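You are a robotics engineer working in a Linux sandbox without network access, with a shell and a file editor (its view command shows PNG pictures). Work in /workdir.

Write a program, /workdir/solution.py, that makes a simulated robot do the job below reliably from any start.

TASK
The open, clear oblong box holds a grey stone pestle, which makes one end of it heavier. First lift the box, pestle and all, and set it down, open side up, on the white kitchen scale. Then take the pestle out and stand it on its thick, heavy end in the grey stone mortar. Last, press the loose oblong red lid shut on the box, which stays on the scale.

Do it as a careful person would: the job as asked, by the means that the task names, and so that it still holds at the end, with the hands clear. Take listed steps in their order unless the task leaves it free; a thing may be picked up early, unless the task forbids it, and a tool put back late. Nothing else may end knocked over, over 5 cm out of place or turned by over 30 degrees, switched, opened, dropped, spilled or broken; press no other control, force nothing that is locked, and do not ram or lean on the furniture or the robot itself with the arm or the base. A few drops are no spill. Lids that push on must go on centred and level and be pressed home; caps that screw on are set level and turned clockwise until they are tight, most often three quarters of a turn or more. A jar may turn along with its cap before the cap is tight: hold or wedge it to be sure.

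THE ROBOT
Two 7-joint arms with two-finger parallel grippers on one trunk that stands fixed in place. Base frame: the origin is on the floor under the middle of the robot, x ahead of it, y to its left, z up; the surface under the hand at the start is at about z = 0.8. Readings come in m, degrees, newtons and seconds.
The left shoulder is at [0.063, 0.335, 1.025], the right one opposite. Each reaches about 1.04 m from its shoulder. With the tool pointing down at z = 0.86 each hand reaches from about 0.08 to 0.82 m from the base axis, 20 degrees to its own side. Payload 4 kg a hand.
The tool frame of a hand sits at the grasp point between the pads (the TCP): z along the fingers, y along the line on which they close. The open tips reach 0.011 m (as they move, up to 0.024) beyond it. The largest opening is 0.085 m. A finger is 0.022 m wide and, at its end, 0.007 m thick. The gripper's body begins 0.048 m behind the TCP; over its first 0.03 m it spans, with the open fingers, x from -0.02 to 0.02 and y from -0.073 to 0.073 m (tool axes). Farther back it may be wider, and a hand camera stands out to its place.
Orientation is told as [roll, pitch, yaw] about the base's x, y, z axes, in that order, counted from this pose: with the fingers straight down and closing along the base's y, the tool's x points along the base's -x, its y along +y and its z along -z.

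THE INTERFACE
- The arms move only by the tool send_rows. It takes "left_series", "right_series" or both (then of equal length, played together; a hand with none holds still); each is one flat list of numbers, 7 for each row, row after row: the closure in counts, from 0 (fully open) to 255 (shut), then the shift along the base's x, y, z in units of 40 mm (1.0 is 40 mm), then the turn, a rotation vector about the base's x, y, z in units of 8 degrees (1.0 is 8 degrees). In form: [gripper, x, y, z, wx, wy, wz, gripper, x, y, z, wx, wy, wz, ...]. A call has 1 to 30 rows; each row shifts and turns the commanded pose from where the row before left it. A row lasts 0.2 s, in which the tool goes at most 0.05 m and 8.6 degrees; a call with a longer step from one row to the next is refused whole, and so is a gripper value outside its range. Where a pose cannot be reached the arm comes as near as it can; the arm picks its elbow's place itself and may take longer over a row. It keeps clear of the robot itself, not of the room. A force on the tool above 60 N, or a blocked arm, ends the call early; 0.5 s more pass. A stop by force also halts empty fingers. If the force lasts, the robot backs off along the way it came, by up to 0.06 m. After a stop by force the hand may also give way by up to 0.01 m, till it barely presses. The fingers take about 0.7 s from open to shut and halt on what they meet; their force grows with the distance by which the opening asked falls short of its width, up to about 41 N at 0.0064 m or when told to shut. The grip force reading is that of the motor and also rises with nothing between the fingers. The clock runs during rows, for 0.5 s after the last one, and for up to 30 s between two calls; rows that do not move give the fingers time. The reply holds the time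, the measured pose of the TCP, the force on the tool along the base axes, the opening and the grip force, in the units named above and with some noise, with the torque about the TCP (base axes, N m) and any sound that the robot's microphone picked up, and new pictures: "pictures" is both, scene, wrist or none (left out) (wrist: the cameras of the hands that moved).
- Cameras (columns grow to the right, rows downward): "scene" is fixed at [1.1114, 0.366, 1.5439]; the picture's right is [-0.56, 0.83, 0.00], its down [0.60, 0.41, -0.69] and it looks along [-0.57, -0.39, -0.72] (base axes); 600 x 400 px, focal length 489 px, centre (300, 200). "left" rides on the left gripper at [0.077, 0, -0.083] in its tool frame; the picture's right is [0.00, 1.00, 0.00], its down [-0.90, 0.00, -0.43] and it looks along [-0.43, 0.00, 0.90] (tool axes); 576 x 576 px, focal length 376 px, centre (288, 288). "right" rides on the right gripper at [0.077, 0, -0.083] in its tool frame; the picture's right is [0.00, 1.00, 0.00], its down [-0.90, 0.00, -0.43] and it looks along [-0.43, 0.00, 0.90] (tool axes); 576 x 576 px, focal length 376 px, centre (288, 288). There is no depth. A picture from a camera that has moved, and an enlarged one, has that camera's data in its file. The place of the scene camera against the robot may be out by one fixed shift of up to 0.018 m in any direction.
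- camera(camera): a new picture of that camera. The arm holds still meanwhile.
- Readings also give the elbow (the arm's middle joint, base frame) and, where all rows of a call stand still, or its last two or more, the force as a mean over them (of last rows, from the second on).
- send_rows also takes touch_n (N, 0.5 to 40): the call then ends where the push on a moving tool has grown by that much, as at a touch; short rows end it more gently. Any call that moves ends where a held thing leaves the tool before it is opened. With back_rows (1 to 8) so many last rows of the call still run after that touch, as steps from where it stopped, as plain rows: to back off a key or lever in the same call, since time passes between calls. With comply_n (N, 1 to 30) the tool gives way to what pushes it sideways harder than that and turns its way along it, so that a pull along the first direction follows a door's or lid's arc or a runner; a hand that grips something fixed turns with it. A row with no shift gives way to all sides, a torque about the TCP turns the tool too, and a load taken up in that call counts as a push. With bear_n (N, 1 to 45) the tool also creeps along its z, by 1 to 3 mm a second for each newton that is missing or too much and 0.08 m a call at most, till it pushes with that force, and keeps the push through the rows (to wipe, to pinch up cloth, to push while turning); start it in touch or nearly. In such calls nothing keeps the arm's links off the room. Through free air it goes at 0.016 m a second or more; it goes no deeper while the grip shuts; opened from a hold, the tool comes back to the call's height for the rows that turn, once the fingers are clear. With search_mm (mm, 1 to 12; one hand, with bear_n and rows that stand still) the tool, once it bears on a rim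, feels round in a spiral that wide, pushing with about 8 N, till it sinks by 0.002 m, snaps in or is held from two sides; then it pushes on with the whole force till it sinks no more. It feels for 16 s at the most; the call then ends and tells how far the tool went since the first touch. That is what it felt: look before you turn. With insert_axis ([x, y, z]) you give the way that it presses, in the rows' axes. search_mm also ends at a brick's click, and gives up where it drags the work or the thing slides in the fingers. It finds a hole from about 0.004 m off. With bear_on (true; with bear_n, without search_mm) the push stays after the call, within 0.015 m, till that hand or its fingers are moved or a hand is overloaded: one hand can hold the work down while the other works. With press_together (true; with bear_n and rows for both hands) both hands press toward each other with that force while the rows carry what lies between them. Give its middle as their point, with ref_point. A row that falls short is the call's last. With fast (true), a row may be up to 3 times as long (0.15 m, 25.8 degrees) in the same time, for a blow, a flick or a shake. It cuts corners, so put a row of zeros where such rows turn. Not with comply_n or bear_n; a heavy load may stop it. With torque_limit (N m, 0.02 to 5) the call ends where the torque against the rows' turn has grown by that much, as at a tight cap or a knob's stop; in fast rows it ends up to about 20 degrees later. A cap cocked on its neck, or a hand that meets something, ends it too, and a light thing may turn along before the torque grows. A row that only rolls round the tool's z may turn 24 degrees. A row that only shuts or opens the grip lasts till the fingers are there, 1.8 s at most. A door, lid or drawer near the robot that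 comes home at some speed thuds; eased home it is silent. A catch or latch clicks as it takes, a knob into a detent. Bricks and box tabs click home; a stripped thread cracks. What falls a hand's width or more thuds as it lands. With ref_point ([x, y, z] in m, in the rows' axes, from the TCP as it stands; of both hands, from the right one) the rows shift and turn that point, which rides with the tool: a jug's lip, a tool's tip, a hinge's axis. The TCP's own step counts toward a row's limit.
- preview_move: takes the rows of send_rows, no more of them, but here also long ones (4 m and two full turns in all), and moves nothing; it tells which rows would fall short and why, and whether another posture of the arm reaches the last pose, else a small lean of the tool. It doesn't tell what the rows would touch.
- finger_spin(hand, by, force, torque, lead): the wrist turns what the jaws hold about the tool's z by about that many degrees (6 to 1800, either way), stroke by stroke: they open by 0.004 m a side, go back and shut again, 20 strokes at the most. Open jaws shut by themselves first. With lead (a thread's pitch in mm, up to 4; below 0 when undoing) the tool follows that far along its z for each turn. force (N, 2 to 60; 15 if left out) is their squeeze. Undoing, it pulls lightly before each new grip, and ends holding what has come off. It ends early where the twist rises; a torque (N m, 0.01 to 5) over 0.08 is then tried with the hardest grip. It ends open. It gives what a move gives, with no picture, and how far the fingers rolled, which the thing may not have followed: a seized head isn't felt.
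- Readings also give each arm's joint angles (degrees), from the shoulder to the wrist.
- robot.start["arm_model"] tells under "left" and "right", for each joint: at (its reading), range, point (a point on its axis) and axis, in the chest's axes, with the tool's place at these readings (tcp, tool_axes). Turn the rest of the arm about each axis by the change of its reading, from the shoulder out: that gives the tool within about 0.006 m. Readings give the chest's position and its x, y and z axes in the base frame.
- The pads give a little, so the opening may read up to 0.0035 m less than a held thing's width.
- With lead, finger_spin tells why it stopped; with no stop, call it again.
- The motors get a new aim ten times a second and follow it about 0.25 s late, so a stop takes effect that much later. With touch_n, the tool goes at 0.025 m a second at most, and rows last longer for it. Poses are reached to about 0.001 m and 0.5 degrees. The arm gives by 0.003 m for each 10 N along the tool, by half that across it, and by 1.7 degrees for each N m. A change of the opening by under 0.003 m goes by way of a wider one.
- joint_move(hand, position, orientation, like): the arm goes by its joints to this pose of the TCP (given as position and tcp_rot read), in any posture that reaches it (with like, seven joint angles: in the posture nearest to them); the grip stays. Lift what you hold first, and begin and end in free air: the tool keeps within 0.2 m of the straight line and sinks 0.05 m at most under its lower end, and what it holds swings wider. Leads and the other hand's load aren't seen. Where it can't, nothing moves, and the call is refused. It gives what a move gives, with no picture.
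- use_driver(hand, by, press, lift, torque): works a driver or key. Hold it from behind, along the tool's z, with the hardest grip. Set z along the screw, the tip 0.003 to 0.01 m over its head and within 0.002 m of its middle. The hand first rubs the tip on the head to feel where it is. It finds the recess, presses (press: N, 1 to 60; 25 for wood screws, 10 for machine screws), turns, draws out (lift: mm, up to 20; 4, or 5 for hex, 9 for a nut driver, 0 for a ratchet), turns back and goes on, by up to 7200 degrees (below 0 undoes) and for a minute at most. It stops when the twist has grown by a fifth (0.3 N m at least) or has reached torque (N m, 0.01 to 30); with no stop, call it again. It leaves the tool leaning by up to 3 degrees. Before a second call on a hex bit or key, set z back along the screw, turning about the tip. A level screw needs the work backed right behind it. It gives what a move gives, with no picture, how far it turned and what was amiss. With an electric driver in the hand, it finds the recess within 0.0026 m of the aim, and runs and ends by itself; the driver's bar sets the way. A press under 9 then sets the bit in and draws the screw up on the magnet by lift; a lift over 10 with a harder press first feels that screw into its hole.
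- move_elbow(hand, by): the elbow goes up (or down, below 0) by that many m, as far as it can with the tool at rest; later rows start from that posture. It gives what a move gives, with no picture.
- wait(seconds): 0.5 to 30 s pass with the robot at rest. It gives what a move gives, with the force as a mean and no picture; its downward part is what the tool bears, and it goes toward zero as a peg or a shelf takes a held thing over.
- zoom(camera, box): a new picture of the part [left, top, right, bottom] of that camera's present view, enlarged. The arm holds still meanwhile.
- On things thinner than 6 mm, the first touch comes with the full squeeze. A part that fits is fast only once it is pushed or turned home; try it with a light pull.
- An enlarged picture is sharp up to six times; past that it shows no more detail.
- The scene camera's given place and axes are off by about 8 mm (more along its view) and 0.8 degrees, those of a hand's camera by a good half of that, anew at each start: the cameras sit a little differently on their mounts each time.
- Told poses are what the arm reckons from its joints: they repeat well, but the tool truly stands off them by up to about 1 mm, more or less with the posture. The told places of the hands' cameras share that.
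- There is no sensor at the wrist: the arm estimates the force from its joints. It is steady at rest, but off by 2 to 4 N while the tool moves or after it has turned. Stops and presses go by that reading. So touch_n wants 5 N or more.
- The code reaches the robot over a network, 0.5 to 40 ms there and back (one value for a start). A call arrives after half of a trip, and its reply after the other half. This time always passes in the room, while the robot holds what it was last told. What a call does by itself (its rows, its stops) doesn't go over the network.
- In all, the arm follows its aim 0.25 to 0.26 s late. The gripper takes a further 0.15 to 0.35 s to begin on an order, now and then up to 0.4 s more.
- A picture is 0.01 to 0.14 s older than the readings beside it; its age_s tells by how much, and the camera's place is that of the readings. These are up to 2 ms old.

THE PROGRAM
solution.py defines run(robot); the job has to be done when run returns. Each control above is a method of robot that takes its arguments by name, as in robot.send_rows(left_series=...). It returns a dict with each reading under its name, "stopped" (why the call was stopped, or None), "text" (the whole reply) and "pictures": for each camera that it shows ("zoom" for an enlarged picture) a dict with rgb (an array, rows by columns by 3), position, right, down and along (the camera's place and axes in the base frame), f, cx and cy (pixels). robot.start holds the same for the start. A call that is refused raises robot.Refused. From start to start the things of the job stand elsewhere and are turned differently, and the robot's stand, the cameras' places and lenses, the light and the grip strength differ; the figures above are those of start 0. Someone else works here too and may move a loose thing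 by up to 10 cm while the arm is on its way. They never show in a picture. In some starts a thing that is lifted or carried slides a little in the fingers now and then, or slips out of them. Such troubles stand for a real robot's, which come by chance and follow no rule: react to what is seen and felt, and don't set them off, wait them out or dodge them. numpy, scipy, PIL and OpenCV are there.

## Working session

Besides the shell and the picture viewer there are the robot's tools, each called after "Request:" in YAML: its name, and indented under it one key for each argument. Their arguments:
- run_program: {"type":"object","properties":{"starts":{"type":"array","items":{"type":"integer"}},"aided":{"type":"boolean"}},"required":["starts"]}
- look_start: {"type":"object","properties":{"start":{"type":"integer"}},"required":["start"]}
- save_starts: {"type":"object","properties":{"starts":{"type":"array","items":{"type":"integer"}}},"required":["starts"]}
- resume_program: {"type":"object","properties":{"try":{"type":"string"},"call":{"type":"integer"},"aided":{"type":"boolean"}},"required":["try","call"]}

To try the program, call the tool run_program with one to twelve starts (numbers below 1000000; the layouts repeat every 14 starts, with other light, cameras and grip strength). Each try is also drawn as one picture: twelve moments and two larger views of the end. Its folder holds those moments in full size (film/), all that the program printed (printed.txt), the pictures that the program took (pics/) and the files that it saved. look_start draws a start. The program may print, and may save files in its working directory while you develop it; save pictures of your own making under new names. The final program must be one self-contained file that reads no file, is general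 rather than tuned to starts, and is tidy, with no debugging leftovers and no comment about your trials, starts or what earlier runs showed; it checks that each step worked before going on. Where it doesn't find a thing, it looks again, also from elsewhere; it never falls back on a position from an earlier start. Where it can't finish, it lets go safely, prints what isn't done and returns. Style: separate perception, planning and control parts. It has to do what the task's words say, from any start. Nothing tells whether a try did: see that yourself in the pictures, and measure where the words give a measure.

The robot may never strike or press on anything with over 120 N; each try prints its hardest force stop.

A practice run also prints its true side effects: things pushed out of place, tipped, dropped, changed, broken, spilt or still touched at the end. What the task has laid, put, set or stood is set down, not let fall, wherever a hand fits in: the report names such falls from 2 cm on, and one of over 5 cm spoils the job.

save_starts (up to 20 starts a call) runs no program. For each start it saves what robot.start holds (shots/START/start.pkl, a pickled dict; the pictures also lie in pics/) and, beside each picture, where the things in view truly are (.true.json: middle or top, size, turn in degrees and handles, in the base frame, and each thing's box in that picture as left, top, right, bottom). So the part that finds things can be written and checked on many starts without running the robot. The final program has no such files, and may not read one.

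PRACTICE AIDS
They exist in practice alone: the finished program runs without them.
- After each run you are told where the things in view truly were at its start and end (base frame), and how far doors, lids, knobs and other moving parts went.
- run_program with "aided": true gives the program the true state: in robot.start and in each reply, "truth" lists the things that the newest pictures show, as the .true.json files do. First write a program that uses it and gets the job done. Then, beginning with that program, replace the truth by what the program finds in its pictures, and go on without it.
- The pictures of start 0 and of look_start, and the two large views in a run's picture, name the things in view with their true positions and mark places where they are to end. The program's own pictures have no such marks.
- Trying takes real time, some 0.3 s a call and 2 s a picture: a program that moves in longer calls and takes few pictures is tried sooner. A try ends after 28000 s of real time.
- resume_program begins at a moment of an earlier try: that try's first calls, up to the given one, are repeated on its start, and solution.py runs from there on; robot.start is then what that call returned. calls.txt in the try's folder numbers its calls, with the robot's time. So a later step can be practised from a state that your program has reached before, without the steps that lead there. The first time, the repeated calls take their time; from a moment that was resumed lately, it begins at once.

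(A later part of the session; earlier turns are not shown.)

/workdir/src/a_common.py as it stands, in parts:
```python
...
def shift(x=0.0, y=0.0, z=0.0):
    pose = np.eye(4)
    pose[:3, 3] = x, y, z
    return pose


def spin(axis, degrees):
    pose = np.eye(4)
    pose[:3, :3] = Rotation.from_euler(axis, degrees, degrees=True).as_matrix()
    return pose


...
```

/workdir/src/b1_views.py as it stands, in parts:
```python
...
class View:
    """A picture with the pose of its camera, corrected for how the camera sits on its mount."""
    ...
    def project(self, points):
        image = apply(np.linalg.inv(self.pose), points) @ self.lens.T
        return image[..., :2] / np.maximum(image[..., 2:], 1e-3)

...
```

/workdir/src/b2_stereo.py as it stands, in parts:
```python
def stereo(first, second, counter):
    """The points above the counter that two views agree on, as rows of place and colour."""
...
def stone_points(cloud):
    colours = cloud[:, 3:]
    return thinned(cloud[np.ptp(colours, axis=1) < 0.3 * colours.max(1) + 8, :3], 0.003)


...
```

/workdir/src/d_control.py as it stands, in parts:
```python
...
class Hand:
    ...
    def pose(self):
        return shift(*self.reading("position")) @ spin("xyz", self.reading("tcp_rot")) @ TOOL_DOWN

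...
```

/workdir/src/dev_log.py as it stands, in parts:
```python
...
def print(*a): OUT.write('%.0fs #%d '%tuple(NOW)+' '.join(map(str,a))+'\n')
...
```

```bash
cd /workdir && cat src/dev_log.py tmp/dl.py; cat src/a_common.py src/b1_views.py
```

```text
import builtins, io, pickle, time, traceback
np.set_printoptions(linewidth=200, precision=4, suppress=True)
OUT=io.StringIO(); LOG=[]; TRUTH={}; NOW=[0,0]
def print(*a): OUT.write('%.0fs #%d '%tuple(NOW)+' '.join(map(str,a))+'\n')
_call=Link.call
def call(self,name,**a):
    r=_call(self,name,**a); NOW[0]=self.readings['time']; NOW[1]+=1
    for t in r.get('truth') or []: TRUTH[t['name']]=t
    if r.get('stopped'): print('   stop',name,r['stopped'][11:100])
    return r
Link.call=call
def TT(n):
    t=TRUTH.get({'box':'food box','scale':'kitchen scale pan'}.get(n,n))
    if not t: return None
    if n=='box': return shift(*t['centre'])@spin('z',t['yaw'])@shift(z=0.0305)
    if n=='lid': return shift(*t['centre'])@spin('z',t['yaw'])@shift(z=0.0088)
    if n=='pestle': return shift(*t['centre'])@spin('z',t['yaw'])@spin('y',-t['tilt'])
    if n=='mortar': return shift(*(t.get('top') or t['centre'])[:2],0.89)
    if n=='scale': return shift(*t['top'])@spin('z',t['yaw']+90)@shift(-0.018)
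def show(n,P):
    if P is None: return f'{n} NONE'
    s=f'{n} {P[:3,3]} yaw {bearing(P[:3,0]):.1f} tilt {tilt(P):.1f}'; T=TT(n)
    if T is not None: s+=f'  err {((P[:3,3]-T[:3,3])*1e3).round(1)} {(bearing(P[:3,0])-bearing(T[:3,0])+90)%180-90:.1f} true tilt {TRUTH.get({"box":"food box"}.get(n,n),{}).get("tilt")}'
    return s
_picture=Hand.picture
def picture(self):
    p=_picture(self); q=dict(p); q['rgb']=cv2.imencode('.png',p['rgb'])[1]
    LOG.append(dict(n=NOW[1],side=self.side,pic=q,truth=dict(TRUTH),pose=self.pose,width=self.width,mount=self.mount)); return p
Hand.picture=picture
def wrap(owner,name,after):
    f=owner[name] if isinstance(owner,dict) else getattr(owner,name)
    def g(*a,**k):
        t0=time.process_time(); r=f(*a,**k); after(r,time.process_time()-t0,*a); return r
    g.__name__=name
    owner.__setitem__(name,g) if isinstance(owner,dict) else setattr(owner,name,g)
G=globals()
wrap(Workplace,'recognise',lambda r,t,s,n,sight,hint,reach:print('see',show(n,r),'far' if reach>0.2 else '','(%.1fs)'%t))
wrap(G,'calibrate',lambda r,t,*a:print('calibrate',(r[0][:3,3]*1e3).round(1),Rotation.from_matrix(r[0][:3,:3]).as_rotvec(degrees=True).round(2),round(r[1],4),'(%.1fs)'%t))
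wrap(G,'follow_lid',lambda r,t,*a:print('follow',show('lid',r)))
wrap(G,'find_box',lambda r,t,v,h,reach,s:reach<0.05 and print('recheck',show('box',r)))
wrap(G,'best_route',lambda r,t,h,p,*a:print('  route',r.hand.side,'%d/%d cost %.2f (%.1fs)'%(r.index,len(p),r.cost,t)))
wrap(Hand,'feel',lambda r,t,h,p,f:print('  feel',f,r,((h.pose[:3,3]-p[:3,3])*1e3).round(1),'F',h.reading('wrist_force')))
wrap(Hand,'grip',lambda r,t,h,o:o==0 and print('  shut',h.width))
_settle=Hand.settle
def settle(self):
    goal=self.aimed; a=difference(goal,self.pose); _settle(self); b=difference(goal,self.pose)
    print('  settle',(a[0]*1e3).round(1),a[1].round(2),'->',(b[0]*1e3).round(1),b[1].round(2))
Hand.settle=settle
for n in ('box_onto_scale','pestle_into_mortar','lid_onto_box','press_lid','nudge'): wrap(Job,n,lambda r,t,*a,n=n:print('STEP',n,r))
_run=run
def run(robot):
    for t in robot.start.get('truth') or []: TRUTH[t['name']]=t
    try: _run(robot)
    except Exception: traceback.print_exc(file=OUT); builtins.print('CRASH')
    pickle.dump(LOG,open('log.pkl','wb')); open('out.txt','w').write(OUT.getvalue()); builtins.print(OUT.getvalue().splitlines()[-1])
import pickle,glob,time,sys,os
import numpy as np
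np.set_printoptions(linewidth=200,precision=4,suppress=True)
for f in ['src/a_common.py']+sorted(glob.glob('src/b[0-9]*.py'))+['src/c_planning.py']: exec(compile(open(f).read(),f,'exec'))
def load(run):
    L=pickle.load(open(run+'/log.pkl','rb'))
    for e in L: e['pic']['rgb']=cv2.imdecode(e['pic']['rgb'],1)
    return L
def TT(e,n):
    t=e['truth'][n]
    if n=='food box': return shift(*t['centre'])@spin('z',t['yaw'])@shift(z=0.0305)
    if n=='lid': return shift(*t['centre'])@spin('z',t['yaw'])@shift(z=0.0088)
    if n=='pestle': return shift(*t['centre'])@spin('z',t['yaw'])@spin('y',-t['tilt'])
    if n=='mortar': return shift(*(t.get('top') or t['centre'])[:2],0.89)
    if n=='kitchen scale pan': return shift(*t['top'])@spin('z',t['yaw'])
RUNS=sorted(glob.glob('runs/025_*')+glob.glob('runs/026_*'))
def mounts(run,L=None,redo=False):
    f=run+'/mount.pkl'
    if os.path.exists(f) and not redo: return pickle.load(open(f,'rb'))
    L=L or load(run); M={}
    for side in ('left','right'):
        pics=[e['pic'] for e in L if e['side']==side and (e['tag'].startswith('cal') or e['tag'] in (('survey_near','pestle','scale') if side=='left' else ('pestle_on','pestle_on2','pestle_pre')))]
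        if pics:
            v=View(pics[0]); spot=v.at_height([288,175],0.8); M[side]=calibrate(pics,spot)
    pickle.dump(M,open(f,'wb')); return M
def views(run):
    L=load(run); M=mounts(run,L); D={}
    for e in L:
        e['v']=View(e['pic'],M[e['side']][0],e['width']); e['z']=M[e['side']][1]; D[e['tag']]=e
    return D
def save(name,ims,cols,size=None):
    ims=[np.clip(np.dstack([i]*3) if i.ndim==2 else i,0,255).astype(np.uint8) for i in ims]
    if size: ims=[cv2.resize(i,(size,round(size*i.shape[0]/i.shape[1])),interpolation=cv2.INTER_AREA) for i in ims]
    h=max(i.shape[0] for i in ims); w=max(i.shape[1] for i in ims); rows=-(-len(ims)//cols)
    o=np.zeros((rows*h,cols*w,3),np.uint8)
    for k,i in enumerate(ims): o[k//cols*h:k//cols*h+i.shape[0],k%cols*w:k%cols*w+i.shape[1]]=i
    cv2.imwrite(name,o[...,::-1])
DEBUG=False
"""Set the box on the scale, stand the pestle in the mortar, press the lid shut.

Lengths are in metres and angles in degrees. A pose is a 4 x 4 matrix in the base frame.
"""
from collections import namedtuple

import cv2
import numpy as np
from scipy import ndimage
from scipy.optimize import least_squares
from scipy.spatial import KDTree
from scipy.spatial.transform import Rotation


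class Trouble(Exception):
    """A step did not go as planned; the message says what was seen or felt."""


# ======================================================================================
# Geometry
# ======================================================================================

TOOL_DOWN = np.diag([-1.0, 1.0, -1.0, 1.0])


def shift(x=0.0, y=0.0, z=0.0):
    pose = np.eye(4)
    pose[:3, 3] = x, y, z
    return pose


def spin(axis, degrees):
    pose = np.eye(4)
    pose[:3, :3] = Rotation.from_euler(axis, degrees, degrees=True).as_matrix()
    return pose


def twist(values):
    """The pose made of a shift and a rotation vector in radians."""
    pose = shift(*values[:3])
    pose[:3, :3] = Rotation.from_rotvec(values[3:]).as_matrix()
    return pose


def aim(heading, lean):
    """The tool pointing down but for a lean toward the heading, its camera behind."""
    return spin("z", heading) @ spin("y", -lean) @ TOOL_DOWN


def raised(pose, height):
    return shift(z=height) @ pose


def apply(pose, points):
    return np.asarray(points) @ pose[:3, :3].T + pose[:3, 3]


def unit(vector):
    return np.asarray(vector) / np.linalg.norm(vector, axis=-1, keepdims=True)


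def bearing(vector):
    return np.degrees(np.arctan2(vector[1], vector[0]))


def tilt(pose):
    return np.degrees(np.arccos(np.clip(pose[2, 2], -1, 1)))


def difference(start, end):
    """The shift and the rotation vector (degrees) from one pose to another, in base axes."""
    turn = Rotation.from_matrix(end[..., :3, :3] @ np.swapaxes(start[..., :3, :3], -1, -2))
    return end[..., :3, 3] - start[..., :3, 3], turn.as_rotvec(degrees=True)


def apart(start, end):
    """The distance and the angle between two poses."""
    return tuple(np.linalg.norm(part, axis=-1) for part in difference(start, end))


def between(start, end, share):
    """The pose that lies this share of the straight way from start to end."""
    offset, turn = difference(start, end)
    pose = start.copy()
    pose[..., :3, 3] += share * offset
    pose[..., :3, :3] = Rotation.from_rotvec(share * turn, degrees=True).as_matrix() @ start[..., :3, :3]
    return pose


def level_gap(first, second):
    """How far apart two poses are, seen from above."""
    return np.linalg.norm(first[:2, 3] - second[:2, 3])


def levelled(pose, height):
    return shift(*pose[:2, 3], height) @ spin("z", bearing(pose[:3, 0]))


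def like(pose, other):
    """Of the two poses of an oblong thing that look the same, the one nearer to the other."""
    return pose @ spin("z", 180 * (pose[:3, 0] @ other[:3, 0] < 0))


# ======================================================================================
# Perception
# ======================================================================================

class View:
    """A picture with the pose of its camera, corrected for how the camera sits on its mount."""

    def __init__(self, picture, mount=np.eye(4), opening=None):
        self.rgb = np.asarray(picture["rgb"], np.float32)
        self.told = shift(*picture["position"])
        axes = np.transpose([picture["right"], picture["down"], picture["along"]])
        self.told[:3, :3] = Rotation.from_matrix(axes).as_matrix()
        self.pose = self.told @ mount
        self.lens = np.array([[picture["f"], 0, picture["cx"] - 0.5],
                              [0, picture["f"], picture["cy"] - 0.5], [0, 0, 1]])
        rows, columns = np.indices(self.rgb.shape[:2])
        across, down = (columns - picture["cx"]) / picture["f"], (rows - picture["cy"]) / picture["f"]
        self.clear = np.ones(rows.shape, bool)
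        if opening is not None:
            self.clear = down < np.select([abs(across) < 3.5 * opening - 0.045, abs(across) < 0.48],
                                          [0.6, 0.06], 0.25)

    @property
    def grey(self):
        return self.rgb.mean(2)

    def project(self, points):
        image = apply(np.linalg.inv(self.pose), points) @ self.lens.T
        return image[..., :2] / np.maximum(image[..., 2:], 1e-3)

    def rays(self, pixels):
        return (np.insert(pixels, 2, 1, axis=-1) @ np.linalg.inv(self.lens).T) @ self.pose[:3, :3].T

    def at_height(self, pixels, height):
        """The points at that height which these pixels show."""
        rays = self.rays(np.asarray(pixels, float))
        depth = (height - self.pose[2, 3]) / np.minimum(rays[..., 2], -1e-3)
        return self.pose[:3, 3] + rays * depth[..., None]

    def homography(self, height):
        """Takes (x, y, 1) at that height to pixels."""
        inverse = np.linalg.inv(self.pose)[:3]
        return self.lens @ np.c_[inverse[:, :2], inverse[:, 2] * height + inverse[:, 3]]

    def sample(self, image, points):
        """The image's values where the points show; zero outside of it."""
        pixels = self.project(points).astype(np.float32)
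        grid = pixels.reshape(-1, *pixels.shape[-2:])
        values = cv2.remap(image.astype(np.float32), grid, None, cv2.INTER_LINEAR)
        return values.reshape(pixels.shape[:-1] + image.shape[2:])


def level_grid(centre, reach, cell):
    """Points of a level square around the centre; the first index runs along x."""
    steps = np.arange(-round(reach / cell), round(reach / cell) + 1) * cell
    x, y = np.meshgrid(steps, steps, indexing="ij")
    return centre + np.dstack([x, y, 0 * x])


def blurred(image, sigma):
    return cv2.GaussianBlur(image.astype(np.float32), (0, 0), sigma)


def detail(grey):
    return blurred(grey, 0.7) - blurred(grey, 4)


def summit(before, peak, after):
    """Where the parabola through three neighbouring values peaks, from the middle one."""
    return np.clip(0.5 * (after - before) / np.maximum(2 * peak - before - after, 1e-6), -1, 1)


def counter_matches(first, second, grid, search, half=13):
    """Pairs of pixels that show the same speckles of the counter in two views."""
    tops = [detail(view.sample(view.grey, grid)) for view in (first, second)]
    seen = np.minimum(*(view.sample(view.clear, grid) for view in (first, second)))
    seen = ndimage.minimum_filter(seen, 2 * half + 9) > 0.99
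    edge = half + search
    pairs = []
    for i in range(edge, len(grid) - edge, 14):
        for j in range(edge, len(grid) - edge, 14):
            patch = tops[0][i - half:i + half + 1, j - half:j + half + 1]
            grain = np.median(abs(patch))
            if not seen[i, j] or grain < 1.5 or abs(patch).max() > 6 * grain:
                continue
            around = tops[1][i - edge:i + edge + 1, j - edge:j + edge + 1]
            score = cv2.matchTemplate(around, patch, cv2.TM_CCOEFF_NORMED)
            a, b = np.unravel_index(score.argmax(), score.shape)
            if score[a, b] > 0.65 and 0 < min(a, b) and max(a, b) < 2 * search:
                offset = [a - search + summit(*score[a - 1:a + 2, b]),
                          b - search + summit(*score[a, b - 1:b + 2]), 0]
                pairs.append([grid[i, j], grid[i, j] + offset * (grid[1, 1] - grid[0, 0])])
    pairs = np.reshape(pairs, (-1, 2, 3))
    return first.project(pairs[:, 0]), second.project(pairs[:, 1])


def calibrate(pictures, spot):
    """The hand camera's mount error and the counter's height, from views of one spot on it."""
    views = [View(picture, opening=0) for picture in pictures]
    spread = np.array([0.005] * 3 + [0.01] * 3 + [0.02])

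    def adopt(values):
        for view in views:
            view.pose = view.told @ twist(values[:6])
        return spot[2] + values[6]

    def misfit(values):
        height = adopt(values)
        gaps = [b.project(a.at_height(in_a, height)) - in_b for a, b, in_a, in_b in pairs]
        return np.r_[np.arcsinh(np.vstack(gaps).ravel() / 0.5), values / spread]

    values = np.zeros(7)
    for search in (32, 6):
        grid = level_grid(np.r_[spot[:2], adopt(values)], 0.28, 0.001)
        pairs = [(a, b, *counter_matches(a, b, grid, search))
                 for i, a in enumerate(views) for b in views[:i]]
        if sum(len(pair[2]) > 15 for pair in pairs) < len(views):
            raise Trouble("too little of the counter shows to check the hand camera")
        values = least_squares(misfit, values, x_scale=spread).x
    if np.median(abs(misfit(values))) > 1.5:
        raise Trouble("the hand camera's views of the counter disagree")
    return twist(values[:6]), adopt(values)
```

```bash
cd /workdir && cat > tmp/dl2.py <<'EOF'
import pickle,glob,time,sys,os
import numpy as np
np.set_printoptions(linewidth=200,precision=4,suppress=True)
for f in ['src/a_common.py']+sorted(glob.glob('src/b[0-9]*.py'))+['src/c_planning.py','src/c2_paths.py']: exec(compile(open(f).read(),f,'exec'))
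def load(run):
    run=glob.glob('runs/%s*'%run)[0]
    L=pickle.load(open(run+'/log.pkl','rb'))
    for e in L:
        e['pic']['rgb']=cv2.imdecode(e['pic']['rgb'],1)
    return L
def V(e): return View(e['pic'],e['mount'] if e['mount'] is not None else np.eye(4),e['width'])
def pair(L,n):
    i=[k for k,e in enumerate(L) if e['n']==n][0]
    return [V(L[i-1]),V(L[i])],L[i]
def TT(e,n):
    t=e['truth'].get({'box':'food box','scale':'kitchen scale pan'}.get(n,n))
    if not t: return None
    if n=='box': return shift(*t['centre'])@spin('z',t['yaw'])@shift(z=0.0305)
    if n=='lid': return shift(*t['centre'])@spin('z',t['yaw'])@shift(z=0.0088)
    if n=='pestle': return shift(*t['centre'])@spin('z',t['yaw'])@spin('y',-t['tilt'])
    if n=='mortar': return shift(*(t.get('top') or t['centre'])[:2],0.89)
    if n=='scale': return shift(*t['top'])@spin('z',t['yaw']+90)@shift(-0.018)
def save(name,ims,cols,size=None):
    ims=[np.clip(np.dstack([i]*3) if i.ndim==2 else i,0,255).astype(np.uint8) for i in ims]
    if size: ims=[cv2.resize(i,(size,round(size*i.shape[0]/i.shape[1])),interpolation=cv2.INTER_AREA) for i in ims]
    h=max(i.shape[0] for i in ims); w=max(i.shape[1] for i in ims); rows=-(-len(ims)//cols)
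    o=np.zeros((rows*h,cols*w,3),np.uint8)
    for k,i in enumerate(ims): o[k//cols*h:k//cols*h+i.shape[0],k%cols*w:k%cols*w+i.shape[1]]=i
    cv2.imwrite(name,o[...,::-1])
def dots(v,P,col=(0,255,0),im=None):
    im=v.rgb.copy() if im is None else im
    for x,y in v.project(P[:,:3]):
        if 0<=x<im.shape[1]-0.5 and 0<=y<im.shape[0]-0.5: im[int(round(y)),int(round(x))]=col
    return im
EOF
cat > tmp/w1.py <<'EOF'
exec(open('tmp/dl2.py').read())
L=load('028'); ims=[]
for n in (160,199,184,212):
    vs,e=pair(L,n); c=stereo(*vs,0.7982); ims+= [vs[0].rgb, dots(vs[0],stone_points(c))]
    print(n,vs[0].pose[:3,3],len(c))
save('tmp/o.png',ims,4,450)
EOF
python3 tmp/w1.py
```

```text
160 [ 0.8486 -0.161   1.1605] 12546
199 [ 0.8493 -0.1604  1.1613] 15115
184 [ 0.7911 -0.1407  1.27  ] 17158
212 [0.8682 0.4164 1.1207] 28998
```

View /workdir/tmp/o.png

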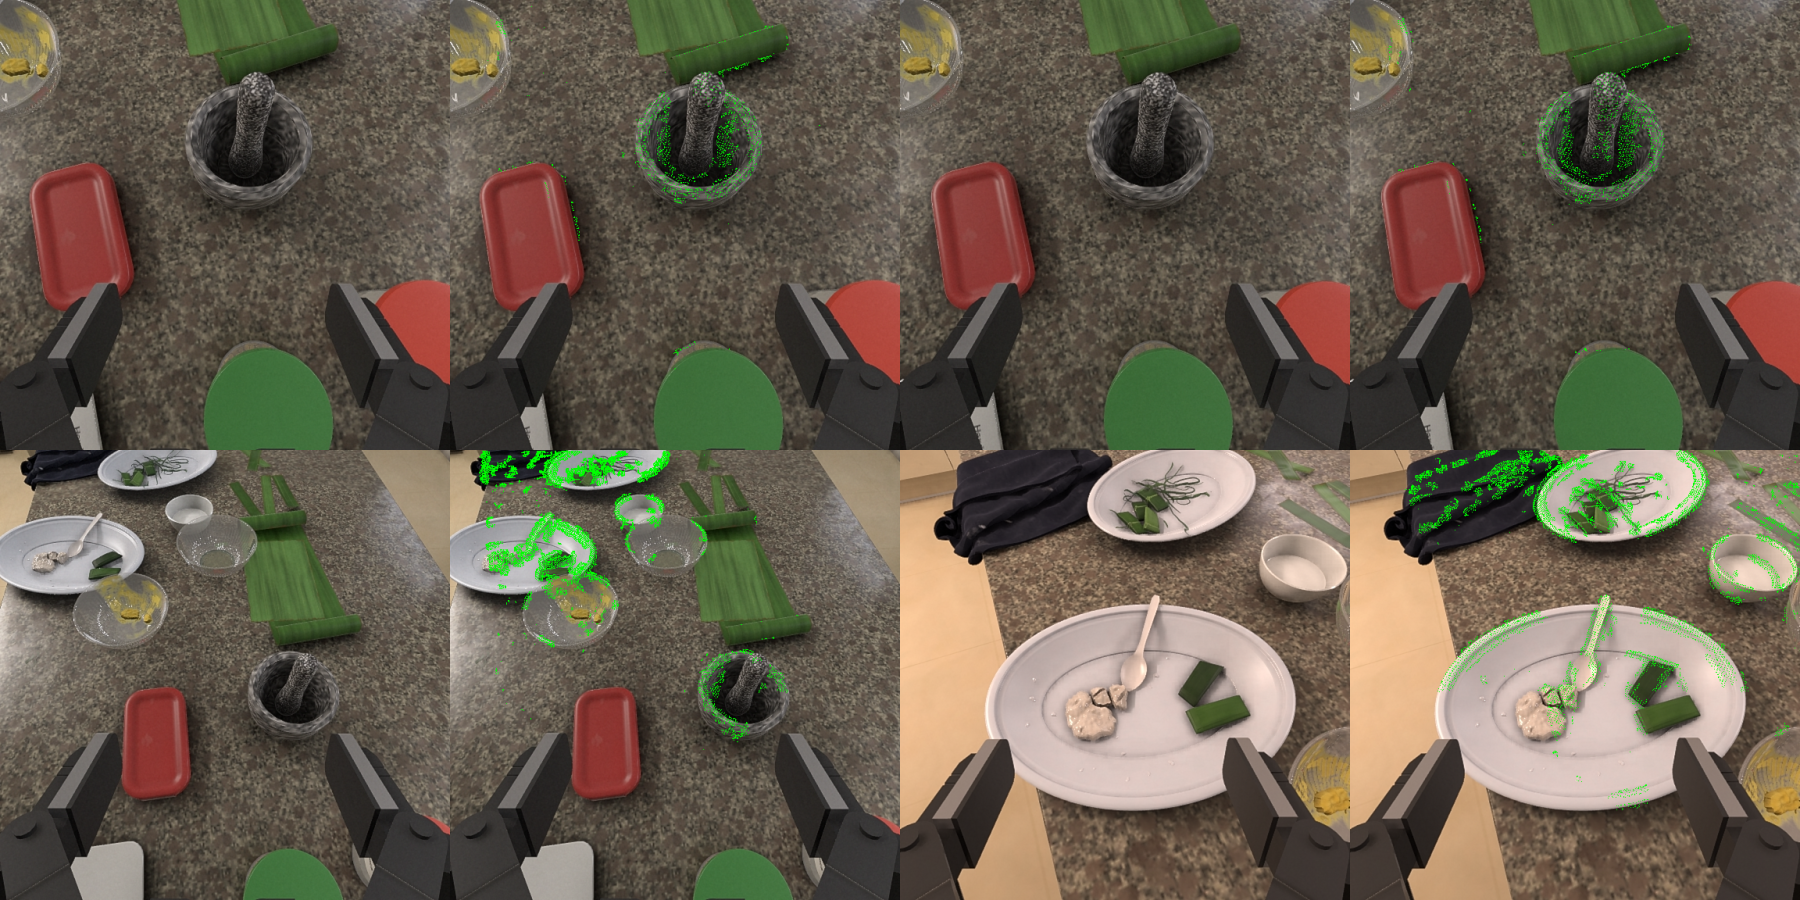

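```bash
cd /workdir && cat src/c_planning.py src/b3_outlines.py src/b4_rim.py
```

```text
# ======================================================================================
# Planning
# ======================================================================================

EASY_REACH = 0.85                            # farther out the shoulder is slow to lift
CAMERA_IN_TOOL = np.array([0.077, 0.0, -0.083])
SIGHT_IN_TOOL = unit([-0.16, 0.0, 1.0])      # through the part of the picture free of fingers
HAND_OUTLINE = np.array([[0, 0.05, 0.02], [0, -0.05, 0.02], [0, 0.075, -0.06], [0, -0.075, -0.06],
                         [0.1, 0, -0.08], [-0.055, 0, -0.12], [-0.045, 0, -0.31],
                         [0.045, 0, -0.31]])
HAND_BALLS = np.array([[0, 0.05, -0.065, 0.022], [0, -0.05, -0.065, 0.022], [0.077, 0, -0.095, 0.025]]
                      + [[0, 0, -back, 0.047] for back in (0.125, 0.175, 0.225, 0.275, 0.325)])
FINGER_TIP = 0.0236                          # beyond the grasp point, with the fingers nearly shut


class Arm:
    """The kinematics of one arm. Postures are rows of seven joint angles."""

    def __init__(self, start, side):
        model = start["arm_model"][side]
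        chest = shift(*start["chest position"])
        chest[:3, :3] = np.transpose(start["chest axes"])
        self.rest = np.array(model["at"])
        self.limits = np.array(model["range"])
        self.points = apply(chest, model["point"])
        self.axes = unit(np.array(model["axis"]) @ chest[:3, :3].T)
        self.cross = np.cross(np.eye(3), self.axes[:, None, :])
        self.tool = shift(*model["tcp"])
        self.tool[:3, :3] = np.transpose(model["tool_axes"])
        self.tool = chest @ self.tool
        self.shoulder = self.points[1]

    def forward(self, postures):
        """The tool poses, and a point on each joint and its axis."""
        count = len(postures)
        angles = np.radians(postures - self.rest)[:, :, None, None]
        turns = (np.eye(3) + np.sin(angles) * self.cross
                 + (1 - np.cos(angles)) * (self.cross @ self.cross))
        chain, link = np.tile(np.eye(4), (2, count, 1, 1))
        points, axes = np.empty((2, count, 7, 3))
        for joint, point in enumerate(self.points):
            points[:, joint] = chain[:, :3, :3] @ point + chain[:, :3, 3]
            axes[:, joint] = chain[:, :3, :3] @ self.axes[joint]
            link[:, :3, :3] = turns[:, joint]
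            link[:, :3, 3] = point - turns[:, joint] @ point
            chain = chain @ link
        return chain @ self.tool, points, axes

    def solve(self, goals, postures, rounds, free=np.ones(7)):
        """Damped least squares from the postures to the goals; also tells which arrived."""
        for _ in range(rounds):
            tools, points, axes = self.forward(postures)
            offset, turn = difference(tools, goals)
            error = np.hstack([offset, 0.3 * np.radians(turn)])[..., None]
            rates = np.dstack([np.cross(axes, tools[:, None, :3, 3] - points), 0.3 * axes])
            rates *= free[:, None]
            gram = rates.transpose(0, 2, 1) @ rates + 1e-4 * np.eye(6)
            change = np.degrees(rates @ np.linalg.solve(gram, error))[..., 0]
            postures = postures + change / np.maximum(1, abs(change).max(1, keepdims=True) / 25)
            postures[:, 3] = np.maximum(postures[:, 3], self.limits[3, 0])
        distance, angle = apart(self.forward(postures)[0], goals)
        return postures, (distance < 0.002) & (angle < 1)

    def strain(self, postures):
        """Grows as joints near their stops and as the elbow swings out of the upright plane."""
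        margin = np.minimum(postures - self.limits[:, 0], self.limits[:, 1] - postures)
        cost = (np.maximum(0, 1 - margin / 35) ** 2).sum(1) * 3 + (postures[:, 2] / 90) ** 2
        return np.where((margin.min(1) < 5) | (postures[:, 1] > 100), np.inf, cost)

    def track(self, paths, postures):
        """Follows each path of poses in straight lines; gives the worst strain and the end."""
        worst = self.strain(postures)
        postures = postures.copy()
        for leg in range(1, paths.shape[1]):
            live = np.flatnonzero(np.isfinite(worst))
            if not len(live):
                break
            start, end = paths[live, leg - 1], paths[live, leg]
            distance, angle = apart(start, end)
            steps = int(max(distance.max() / 0.045, angle.max() / 15)) + 1
            for share in np.arange(1, steps + 1) / steps:
                after, arrived = self.solve(between(start, end, share), postures[live], 3)
                hurry = np.maximum(0, abs(after - postures[live]).max(1) / 18 - 1)
                cost = np.where(arrived, self.strain(after) + hurry, np.inf)
                worst[live] = np.maximum(worst[live], cost)
                postures[live] = after
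        return worst, postures

    def routes(self, paths, near=None):
        """For each path of poses: its cost, and the best postures at its start and its end."""
        paths = np.asarray(paths)
        seeds = np.array([[0, 45, swivel, 70, roll, bend, 0] for swivel in (-45, -20, 0, 20, 45)
                          for roll, bend in ((0, 60), (0, -40), (90, 45), (-90, 45))], float)
        tiled = np.repeat(paths, len(seeds), axis=0)
        postures = np.tile(seeds, (len(paths), 1))
        outward = tiled[:, 0, :3, 3] - self.shoulder
        postures[:, 0] = self.axes[0, 2] * bearing(outward.T) - postures[:, 2] / 2
        postures, arrived = self.solve(tiled[:, 0], postures, 18, np.array([1, 1, 0, 1, 1, 1, 1]))
        postures = (postures + 180) % 360 - 180
        cost, ends = np.full(len(tiled), np.inf), postures.copy()
        if arrived.any():
            cost[arrived], ends[arrived] = self.track(tiled[arrived], postures[arrived])
        reach = np.linalg.norm(tiled[:, :, :2, 3] - self.shoulder[:2], axis=2).max(1)
        cost += (np.maximum(0, reach - EASY_REACH) / 0.1) ** 2
        if near is not None:
            cost += abs(postures - near).max(1) / 300
        best = cost.reshape(len(paths), -1).argmin(1) + len(seeds) * np.arange(len(paths))
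        return cost[best], postures[best], ends[best]

    def lowest(self, postures):
        """The height of the lowest part of the hand on the way through these postures."""
        way = np.vstack([np.linspace(a, b, 16) for a, b in zip(postures, postures[1:])])
        tools = self.forward(way)[0]
        return (tools[:, 2, :3] @ HAND_OUTLINE.T + tools[:, 2, 3:]).min()

    def transit(self, start, end, floor):
        """Postures from start to end, in short hops that keep the hand above the floor."""
        floor = min(floor, self.lowest([start, start]), self.lowest([end, end])) - 0.015
        for lift in (0, 8, 16, 24, 32):
            middle = (start + end) / 2 - lift * np.array([0, 1, 0, 0, 0, 0, 0])
            corners = [start, middle, end] if lift else [start, end]
            if self.lowest(corners) > floor:
                break
        else:
            raise Trouble("there is no high way between two postures")
        hops = []
        for a, b in zip(corners, corners[1:]):
            count = int((abs(b - a) / [80, 80, 80, 80, 110, 70, 180]).max()) + 1
            hops += list(np.linspace(a, b, count + 1)[1:])
        return hops


def looking_at(target, distance, tool):
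    """The tool's pose, shifted till its camera has the target in clear view."""
    return shift(*(target - apply(tool, CAMERA_IN_TOOL + distance * SIGHT_IN_TOOL))) @ tool


def oblong(length, width, corner, height=0.0):
    """Points round a level rectangle with rounded corners, counterclockwise."""
    angles = np.radians(np.add.outer([0, 90, 180, 270], np.linspace(0, 90, 8))).ravel()
    signs = np.repeat([[1, 1], [-1, 1], [-1, -1], [1, -1]], 8, axis=0)
    flat = signs * (np.array([length, width]) / 2 - corner)
    return np.c_[flat + corner * np.c_[np.cos(angles), np.sin(angles)], np.full(32, height)]


# Each thing's frame lies in the middle of its top, with x along its length.
LID = np.vstack([oblong(0.164, 0.0915, 0.0265), oblong(0.17, 0.0975, 0.0295, -0.0033),
                 oblong(0.17, 0.0975, 0.0295, -0.018), oblong(0.1712, 0.048, 0.001, -0.008)])
LID_HEIGHT, LID_ON_RIM, LID_RECESS = 0.027, 0.0085, 0.004
SCALE = np.vstack([oblong(0.218, 0.168, 0.016), oblong(0.218, 0.168, 0.016, -0.005)])
SCALE_HEIGHT = 0.018
RIM = oblong(0.162, 0.09, 0.025)
BOX_HEIGHT = 0.0607
LEVEL, UPRIGHT, FREE = [0, 1, 5], [0, 1, 2, 5], [0, 1, 2, 3, 4, 5]    # how a fit may move


def outlines(view, field, level):
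    """The outline of each patch where the field exceeds the level, as far as it can be seen."""
    zoom = 3
    mask = cv2.resize(field.astype(np.float32), None, fx=zoom, fy=zoom) > level
    mask = cv2.morphologyEx(mask.astype(np.uint8), cv2.MORPH_OPEN, np.ones((7, 7)))
    visible = ndimage.binary_erosion(view.clear, iterations=2)
    for contour in cv2.findContours(mask, cv2.RETR_EXTERNAL, cv2.CHAIN_APPROX_NONE)[0]:
        contour = contour[::len(contour) // 300 + 1, 0]
        contour = contour[visible[contour[:, 1] // zoom, contour[:, 0] // zoom]]
        if len(contour) > 100:
            yield (contour + 0.5) / zoom - 0.5


def fit_outlines(sightings, solid, pose, freedom):
    """Moves a convex solid till its silhouette lies on the outline in each (view, outline).

    Gives its pose, the share of the outlines that fit, and the share of the silhouette they cover.
    """
    def moved(values):
        return pose @ twist(np.bincount(freedom, values, 6))

    def gaps(values, view, outline):
        pixels = view.project(apply(moved(values), solid))
        hull = pixels[cv2.convexHull(np.float32(pixels), returnPoints=False)[:, 0]]
        edges = np.roll(hull, -1, axis=0) - hull
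        lengths = np.linalg.norm(edges, axis=1) + 1e-9
        normals = edges[:, ::-1] * [1, -1] / lengths[:, None]
        step = np.median(np.linalg.norm(np.diff(outline, axis=0), axis=1))
        misses = (outline @ normals.T - (hull * normals).sum(1)).max(1)
        return misses, np.mean(misses < 2), step * (abs(misses) < 2).sum() / lengths.sum()

    values = np.zeros(len(freedom))
    for softness in (4, 0.5):
        values = least_squares(lambda v: np.hstack([gaps(v, *one)[0] for one in sightings]), values,
                               loss="cauchy", f_scale=softness, x_scale="jac", max_nfev=25).x
    return moved(values), *np.mean([gaps(values, *one)[1:] for one in sightings], axis=0)


def best_patch(view, field, levels, solid, height, freedom):
    """The pose of the solid and the outline of the patch that fits it best, or None."""
    size = np.ptp(solid[:, :2], axis=0)
    best, quality = None, 0.7
    for level in levels:
        for outline in outlines(view, field, level):
            centre, sides, angle = cv2.minAreaRect(np.float32(view.at_height(outline, height)[:, :2]))
            ratio = np.sort(sides)[::-1] / size
            if ratio.min() > 0.65 and ratio.max() < 1.7:
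                pose = shift(*centre, height) @ spin("z", angle + 90 * (sides[0] < sides[1]))
                pose, fitting, covered = fit_outlines([(view, outline)], solid, pose, freedom)
                if min(fitting ** 2, covered) > quality and abs(pose[2, 3] - height) < 0.08:
                    best, quality = (pose, outline), min(fitting ** 2, covered)
        if quality > 0.9:
            break
    return best


def redness(view):
    """How red each pixel is, with the red things in view at about 1."""
    excess = view.rgb[..., 0] - view.rgb[..., 1:].mean(2)
    red = view.rgb[..., 1:].max(2) < 0.55 * view.rgb[..., 0]
    return excess / (np.percentile(excess[red], 70) if red.sum() > 200 else np.inf)


def find_lid(views, height):
    """The lid's pose, with its top at about that height and at any tilt, or None."""
    patches = [(view, best_patch(view, redness(view), (0.45, 0.33, 0.6), LID, height, FREE))
               for view in views]
    sightings = [(view, patch[1]) for view, patch in patches if patch]
    fits = [fit_outlines(sightings, LID, patch[0], FREE) for _, patch in patches if patch]
    return max(fits, key=lambda fit: fit[2])[0] if fits else None


def follow_lid(view, guess, freedom):
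    """The lid's pose close to the guess, from as much of it as shows, or None."""
    fits = [fit_outlines([(view, outline)], LID, guess, freedom)
            for outline in outlines(view, redness(view), 0.45)]
    fits = [fit for fit in fits if fit[1] > 0.8 and fit[2] > 0.08 and apart(fit[0], guess)[0] < 0.02]
    return max(fits, key=lambda fit: fit[2])[0] if fits else None


def find_scale(views, counter):
    """The scale's pose, with x pointing away from its display, or None."""
    for view in views:
        white = view.rgb.min(2)
        levels = np.percentile(white[view.clear], 98) * np.array([0.7, 0.8, 0.6, 0.5])
        patch = best_patch(view, white, levels, SCALE, counter + SCALE_HEIGHT, UPRIGHT)
        if patch:
            pose = raised(patch[0], counter + SCALE_HEIGHT - patch[0][2, 3])
            strip = level_grid([0.085, 0, 0], 0.065, 0.001)[53:78]
            ends = [view.sample(white, apply(patch[0] @ spin("z", turn), strip)) for turn in (0, 180)]
            marks = [np.mean(end < 0.85 * np.percentile(end, 90)) for end in ends]
            return pose @ spin("z", 180 * (marks[0] > marks[1]))
    return None


def rim_stretches(count=28, samples=16):
    """Points along the box's rim in stretches of equal length, and their outward normals."""
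    closed = np.vstack([RIM, RIM[:1]])
    way = np.r_[0, np.cumsum(np.linalg.norm(np.diff(closed, axis=0), axis=1))]
    even = np.linspace(0, way[-1], count * samples, endpoint=False)
    points = np.transpose([np.interp(even, way, axis) for axis in closed.T])
    normals = unit(np.cross(np.roll(points, -2, axis=0) - np.roll(points, 2, axis=0), [0, 0, 1]))
    return points.reshape(count, samples, 3), normals.reshape(count, samples, 3)


def backdrop(view, scale):
    """Per pixel: 1 before the counter, -1 before the scale, 0 at its edge and at the fingers."""
    inside = np.zeros(view.clear.shape, np.uint8)
    cv2.fillConvexPoly(inside, cv2.convexHull(np.int32(view.project(apply(scale, SCALE)))), 1)
    edge = cv2.morphologyEx(inside, cv2.MORPH_GRADIENT, np.ones((7, 7)))
    return (1.0 - 2 * inside) * (view.clear & (edge == 0))


def rough_rims(views, centre, reach, scale):
    """The few best matches for a clear box, which lightens the counter and darkens the scale."""
    grid = level_grid(centre, reach + 0.1, 0.001)
    inward = 0
    for view in views:
        slopes = np.dstack(np.gradient(blurred(view.sample(view.grey, grid), 1)))
        steepness = np.linalg.norm(slopes, axis=2)
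        norm = np.hypot(0.5 * steepness, blurred(steepness, 3) + 0.3)
        inward += slopes * (view.sample(backdrop(view, scale), grid) / norm)[..., None]
    points, normals = (part.reshape(-1, 3) for part in rim_stretches())
    guesses = []
    for turn in (spin("z", yaw) for yaw in range(0, 180, 2)):
        rows, columns = np.round(apply(turn, points)[:, :2].T / 0.001).astype(int) + 100
        pattern = np.zeros((201, 201, 2), np.float32)
        pattern[rows, columns] = -apply(turn, normals)[:, :2]
        score = cv2.matchTemplate(np.float32(inward), pattern, cv2.TM_CCORR)
        row, column = np.unravel_index(score.argmax(), score.shape)
        guesses.append((score.max(), shift(*grid[row + 100, column + 100]) @ turn))
    return [pose for _, pose in sorted(guesses, key=lambda guess: -guess[0])[:6]]


def rim_evidence(view, probes, scale):
    """How much each probe looks like the rim's edge: a step on the counter, a line on the scale."""
    profile = np.median(view.sample(view.grey, probes), axis=1)
    sign = np.trunc(1.2 * view.sample(backdrop(view, scale), probes).mean(1))
    step = -ndimage.gaussian_filter1d(profile, 2, axis=1, order=1) * (sign > 0)
    smooth = ndimage.gaussian_filter1d(profile, 1, axis=1)
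    line = np.roll(ndimage.black_tophat(smooth, (1, 17)), 3, axis=1) * (sign < 0)
    return (step / (abs(step).max(1, keepdims=True) + 1)
            + line / (line.max(1, keepdims=True) + 1.5)), abs(sign)


def fit_rim(views, pose, scale):
    """Moves a level pose of the rim onto the edges nearby; gives how well they agree, and it."""
    points, normals = rim_stretches()
    levers = np.dstack([normals[..., :2], np.cross(points, normals)[..., 2] / 0.06]).mean(1)
    offsets = np.arange(-50, 51) * 0.0002
    for step in (0.0006, 0.0002, 0.00005):
        probes = apply(pose, points[:, :, None] + offsets[:, None] * normals[:, :, None])
        evidence, seen = np.mean([rim_evidence(view, probes, scale) for view in views], axis=0)
        moves = (np.indices((25, 25, 17)).reshape(3, -1).T - [12, 12, 8]) * step
        support = sum(np.interp(moves @ lever, offsets, row) for lever, row in zip(levers, evidence))
        x, y, turn = moves[support.argmax()]
        pose = pose @ twist([x, y, 0, 0, 0, turn / 0.06])
    return support.max() / max(seen[:, 50].sum(), 0.7 * len(points)), pose


def find_box(views, hint, reach, scale):
    """The pose of the box, on the counter or on the scale, within reach of the hint, or None."""
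    rim = scale[2, 3] + BOX_HEIGHT
    guesses = [hint] + rough_rims(views, np.r_[hint[:2, 3], rim - SCALE_HEIGHT], reach, scale)
    if level_gap(hint, scale) < reach + 0.08:
        guesses += rough_rims(views, np.r_[scale[:2, 3], rim], 0.08, scale)
    agreement, pose = max((fit_rim(views, guess, scale) for guess in guesses), key=lambda fit: fit[0])
    return pose if agreement > 0.38 else None
```

```bash
cd /workdir && cat tmp/v6.py; ls runs
```

```text
exec(open('tmp/dl.py').read())
import json
for s in range(20):
    st=pickle.load(open(f'shots/{s}/start.pkl','rb')); v=View(st['pictures']['scene'],fingers=False)
    T=json.load(open(glob.glob(f'shots/{s}/pics/*scene.true.json')[0])); T=T if isinstance(T,list) else T.get('things',T)
    e=dict(truth={t['name']:t for t in T}); t0=time.time()
    out=[]
    for n,P in (('lid',find_lid(v,0.827,[0,1,2,5])),('kitchen scale pan',find_scale(v,0.8,[0,1,2,5]))):
        if P is None: out.append('NONE'); continue
        if n!='lid': P=P@shift(0.018)
        if n in e['truth']: d,t=difference(TT(e,n),P); out+=[(d*1e3).round(),t[2].round()]
        else: out.append(P[:3,3])
    print(s,*out,round(time.time()-t0,2))
for run in RUNS:
    D=views(run)
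    for t in ('survey_near','scale'):
        e=D[t]; P=find_scale(e['v'],e['z']); 
        if P is None: print(run,t,'NONE'); continue
        d,a=difference(TT(e,'kitchen scale pan'),P@shift(0.018)); F=find_scale(e['v'],e['z'],[0,1,2,5]); print(run,t,(d*1e3).round(1),a[2].round(1),F[2,3].round(4))
002_start0
003_start11
004_start11
005_start11
006_start11
007_start11
008_start11
009_start11
010_start11
011_start11
012_start11
012_start25
012_start39
013_start11
013_start53
013_start67
014_start53
015_start53
016_start53
017_start53
018_start0
019_start0
020_start53
021_start0
022_start0
023_start0
024_start0
025_start0
025_start7
026_start100
026_start101
026_start102
026_start103
026_start104
026_start106
026_start109
026_start111
026_start99
027_start99
028_start200
```

```bash
cd /workdir && cat tmp/v10.py; cat > tmp/w2.py <<'EOF'
exec(open('tmp/dl2.py').read())
L=load('028'); ims=[]
def grain(v):
    g=v.grey; return np.sqrt(np.maximum(cv2.cornerMinEigenVal(g,7,1),0))/(cv2.blur(g,(7,7))+10)
for n in (46,76,126,160,184,212):
    vs,e=pair(L,n); G=grain(vs[0]); ims+=[vs[0].rgb,G*255/np.percentile(G,99.5)]
    print(np.percentile(G,[50,90,99.5]))
save('tmp/o.png',ims,4,450)
EOF
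python3 tmp/w2.py
```

```text
exec(open('tmp/dl.py').read())
DEBUG=True
for (run,t),e in pickle.load(open('tmp/clouds.pkl','rb')).items():
    t0=time.time(); c=e['P'].astype(float); m=find_mortar(c,e['z']); s='%s %-11s'%(run[9:],t); mm=None
    if m is not None:
        s+=' M %s %d %d %d'%(((m[0]-TT(e,'mortar')[:3,3])*1e3).round(1),*m[1:])
        if m[1]>=11 and m[2]>100: mm=m[0]
    t1=time.time(); p=find_pestle(c,e['cam'][:3,3],mm)
    if p is not None:
        T=TT(e,'pestle'); s+=' | P %s %.1f %d %d'%(((p[0][:3,3]-T[:3,3])@T[:3,:3]*1e3).round(1),np.degrees(np.arccos(p[0][:3,0]@T[:3,0])),*p[1:])
    print(s,'t %.1f %.1f'%(t1-t0,time.time()-t1))
[0.0418 0.1301 0.3197]
[0.0271 0.123  0.3023]
[0.0519 0.1431 0.3401]
[0.0774 0.1404 0.2939]
[0.0831 0.1573 0.298 ]
[0.0217 0.1155 0.2593]
```

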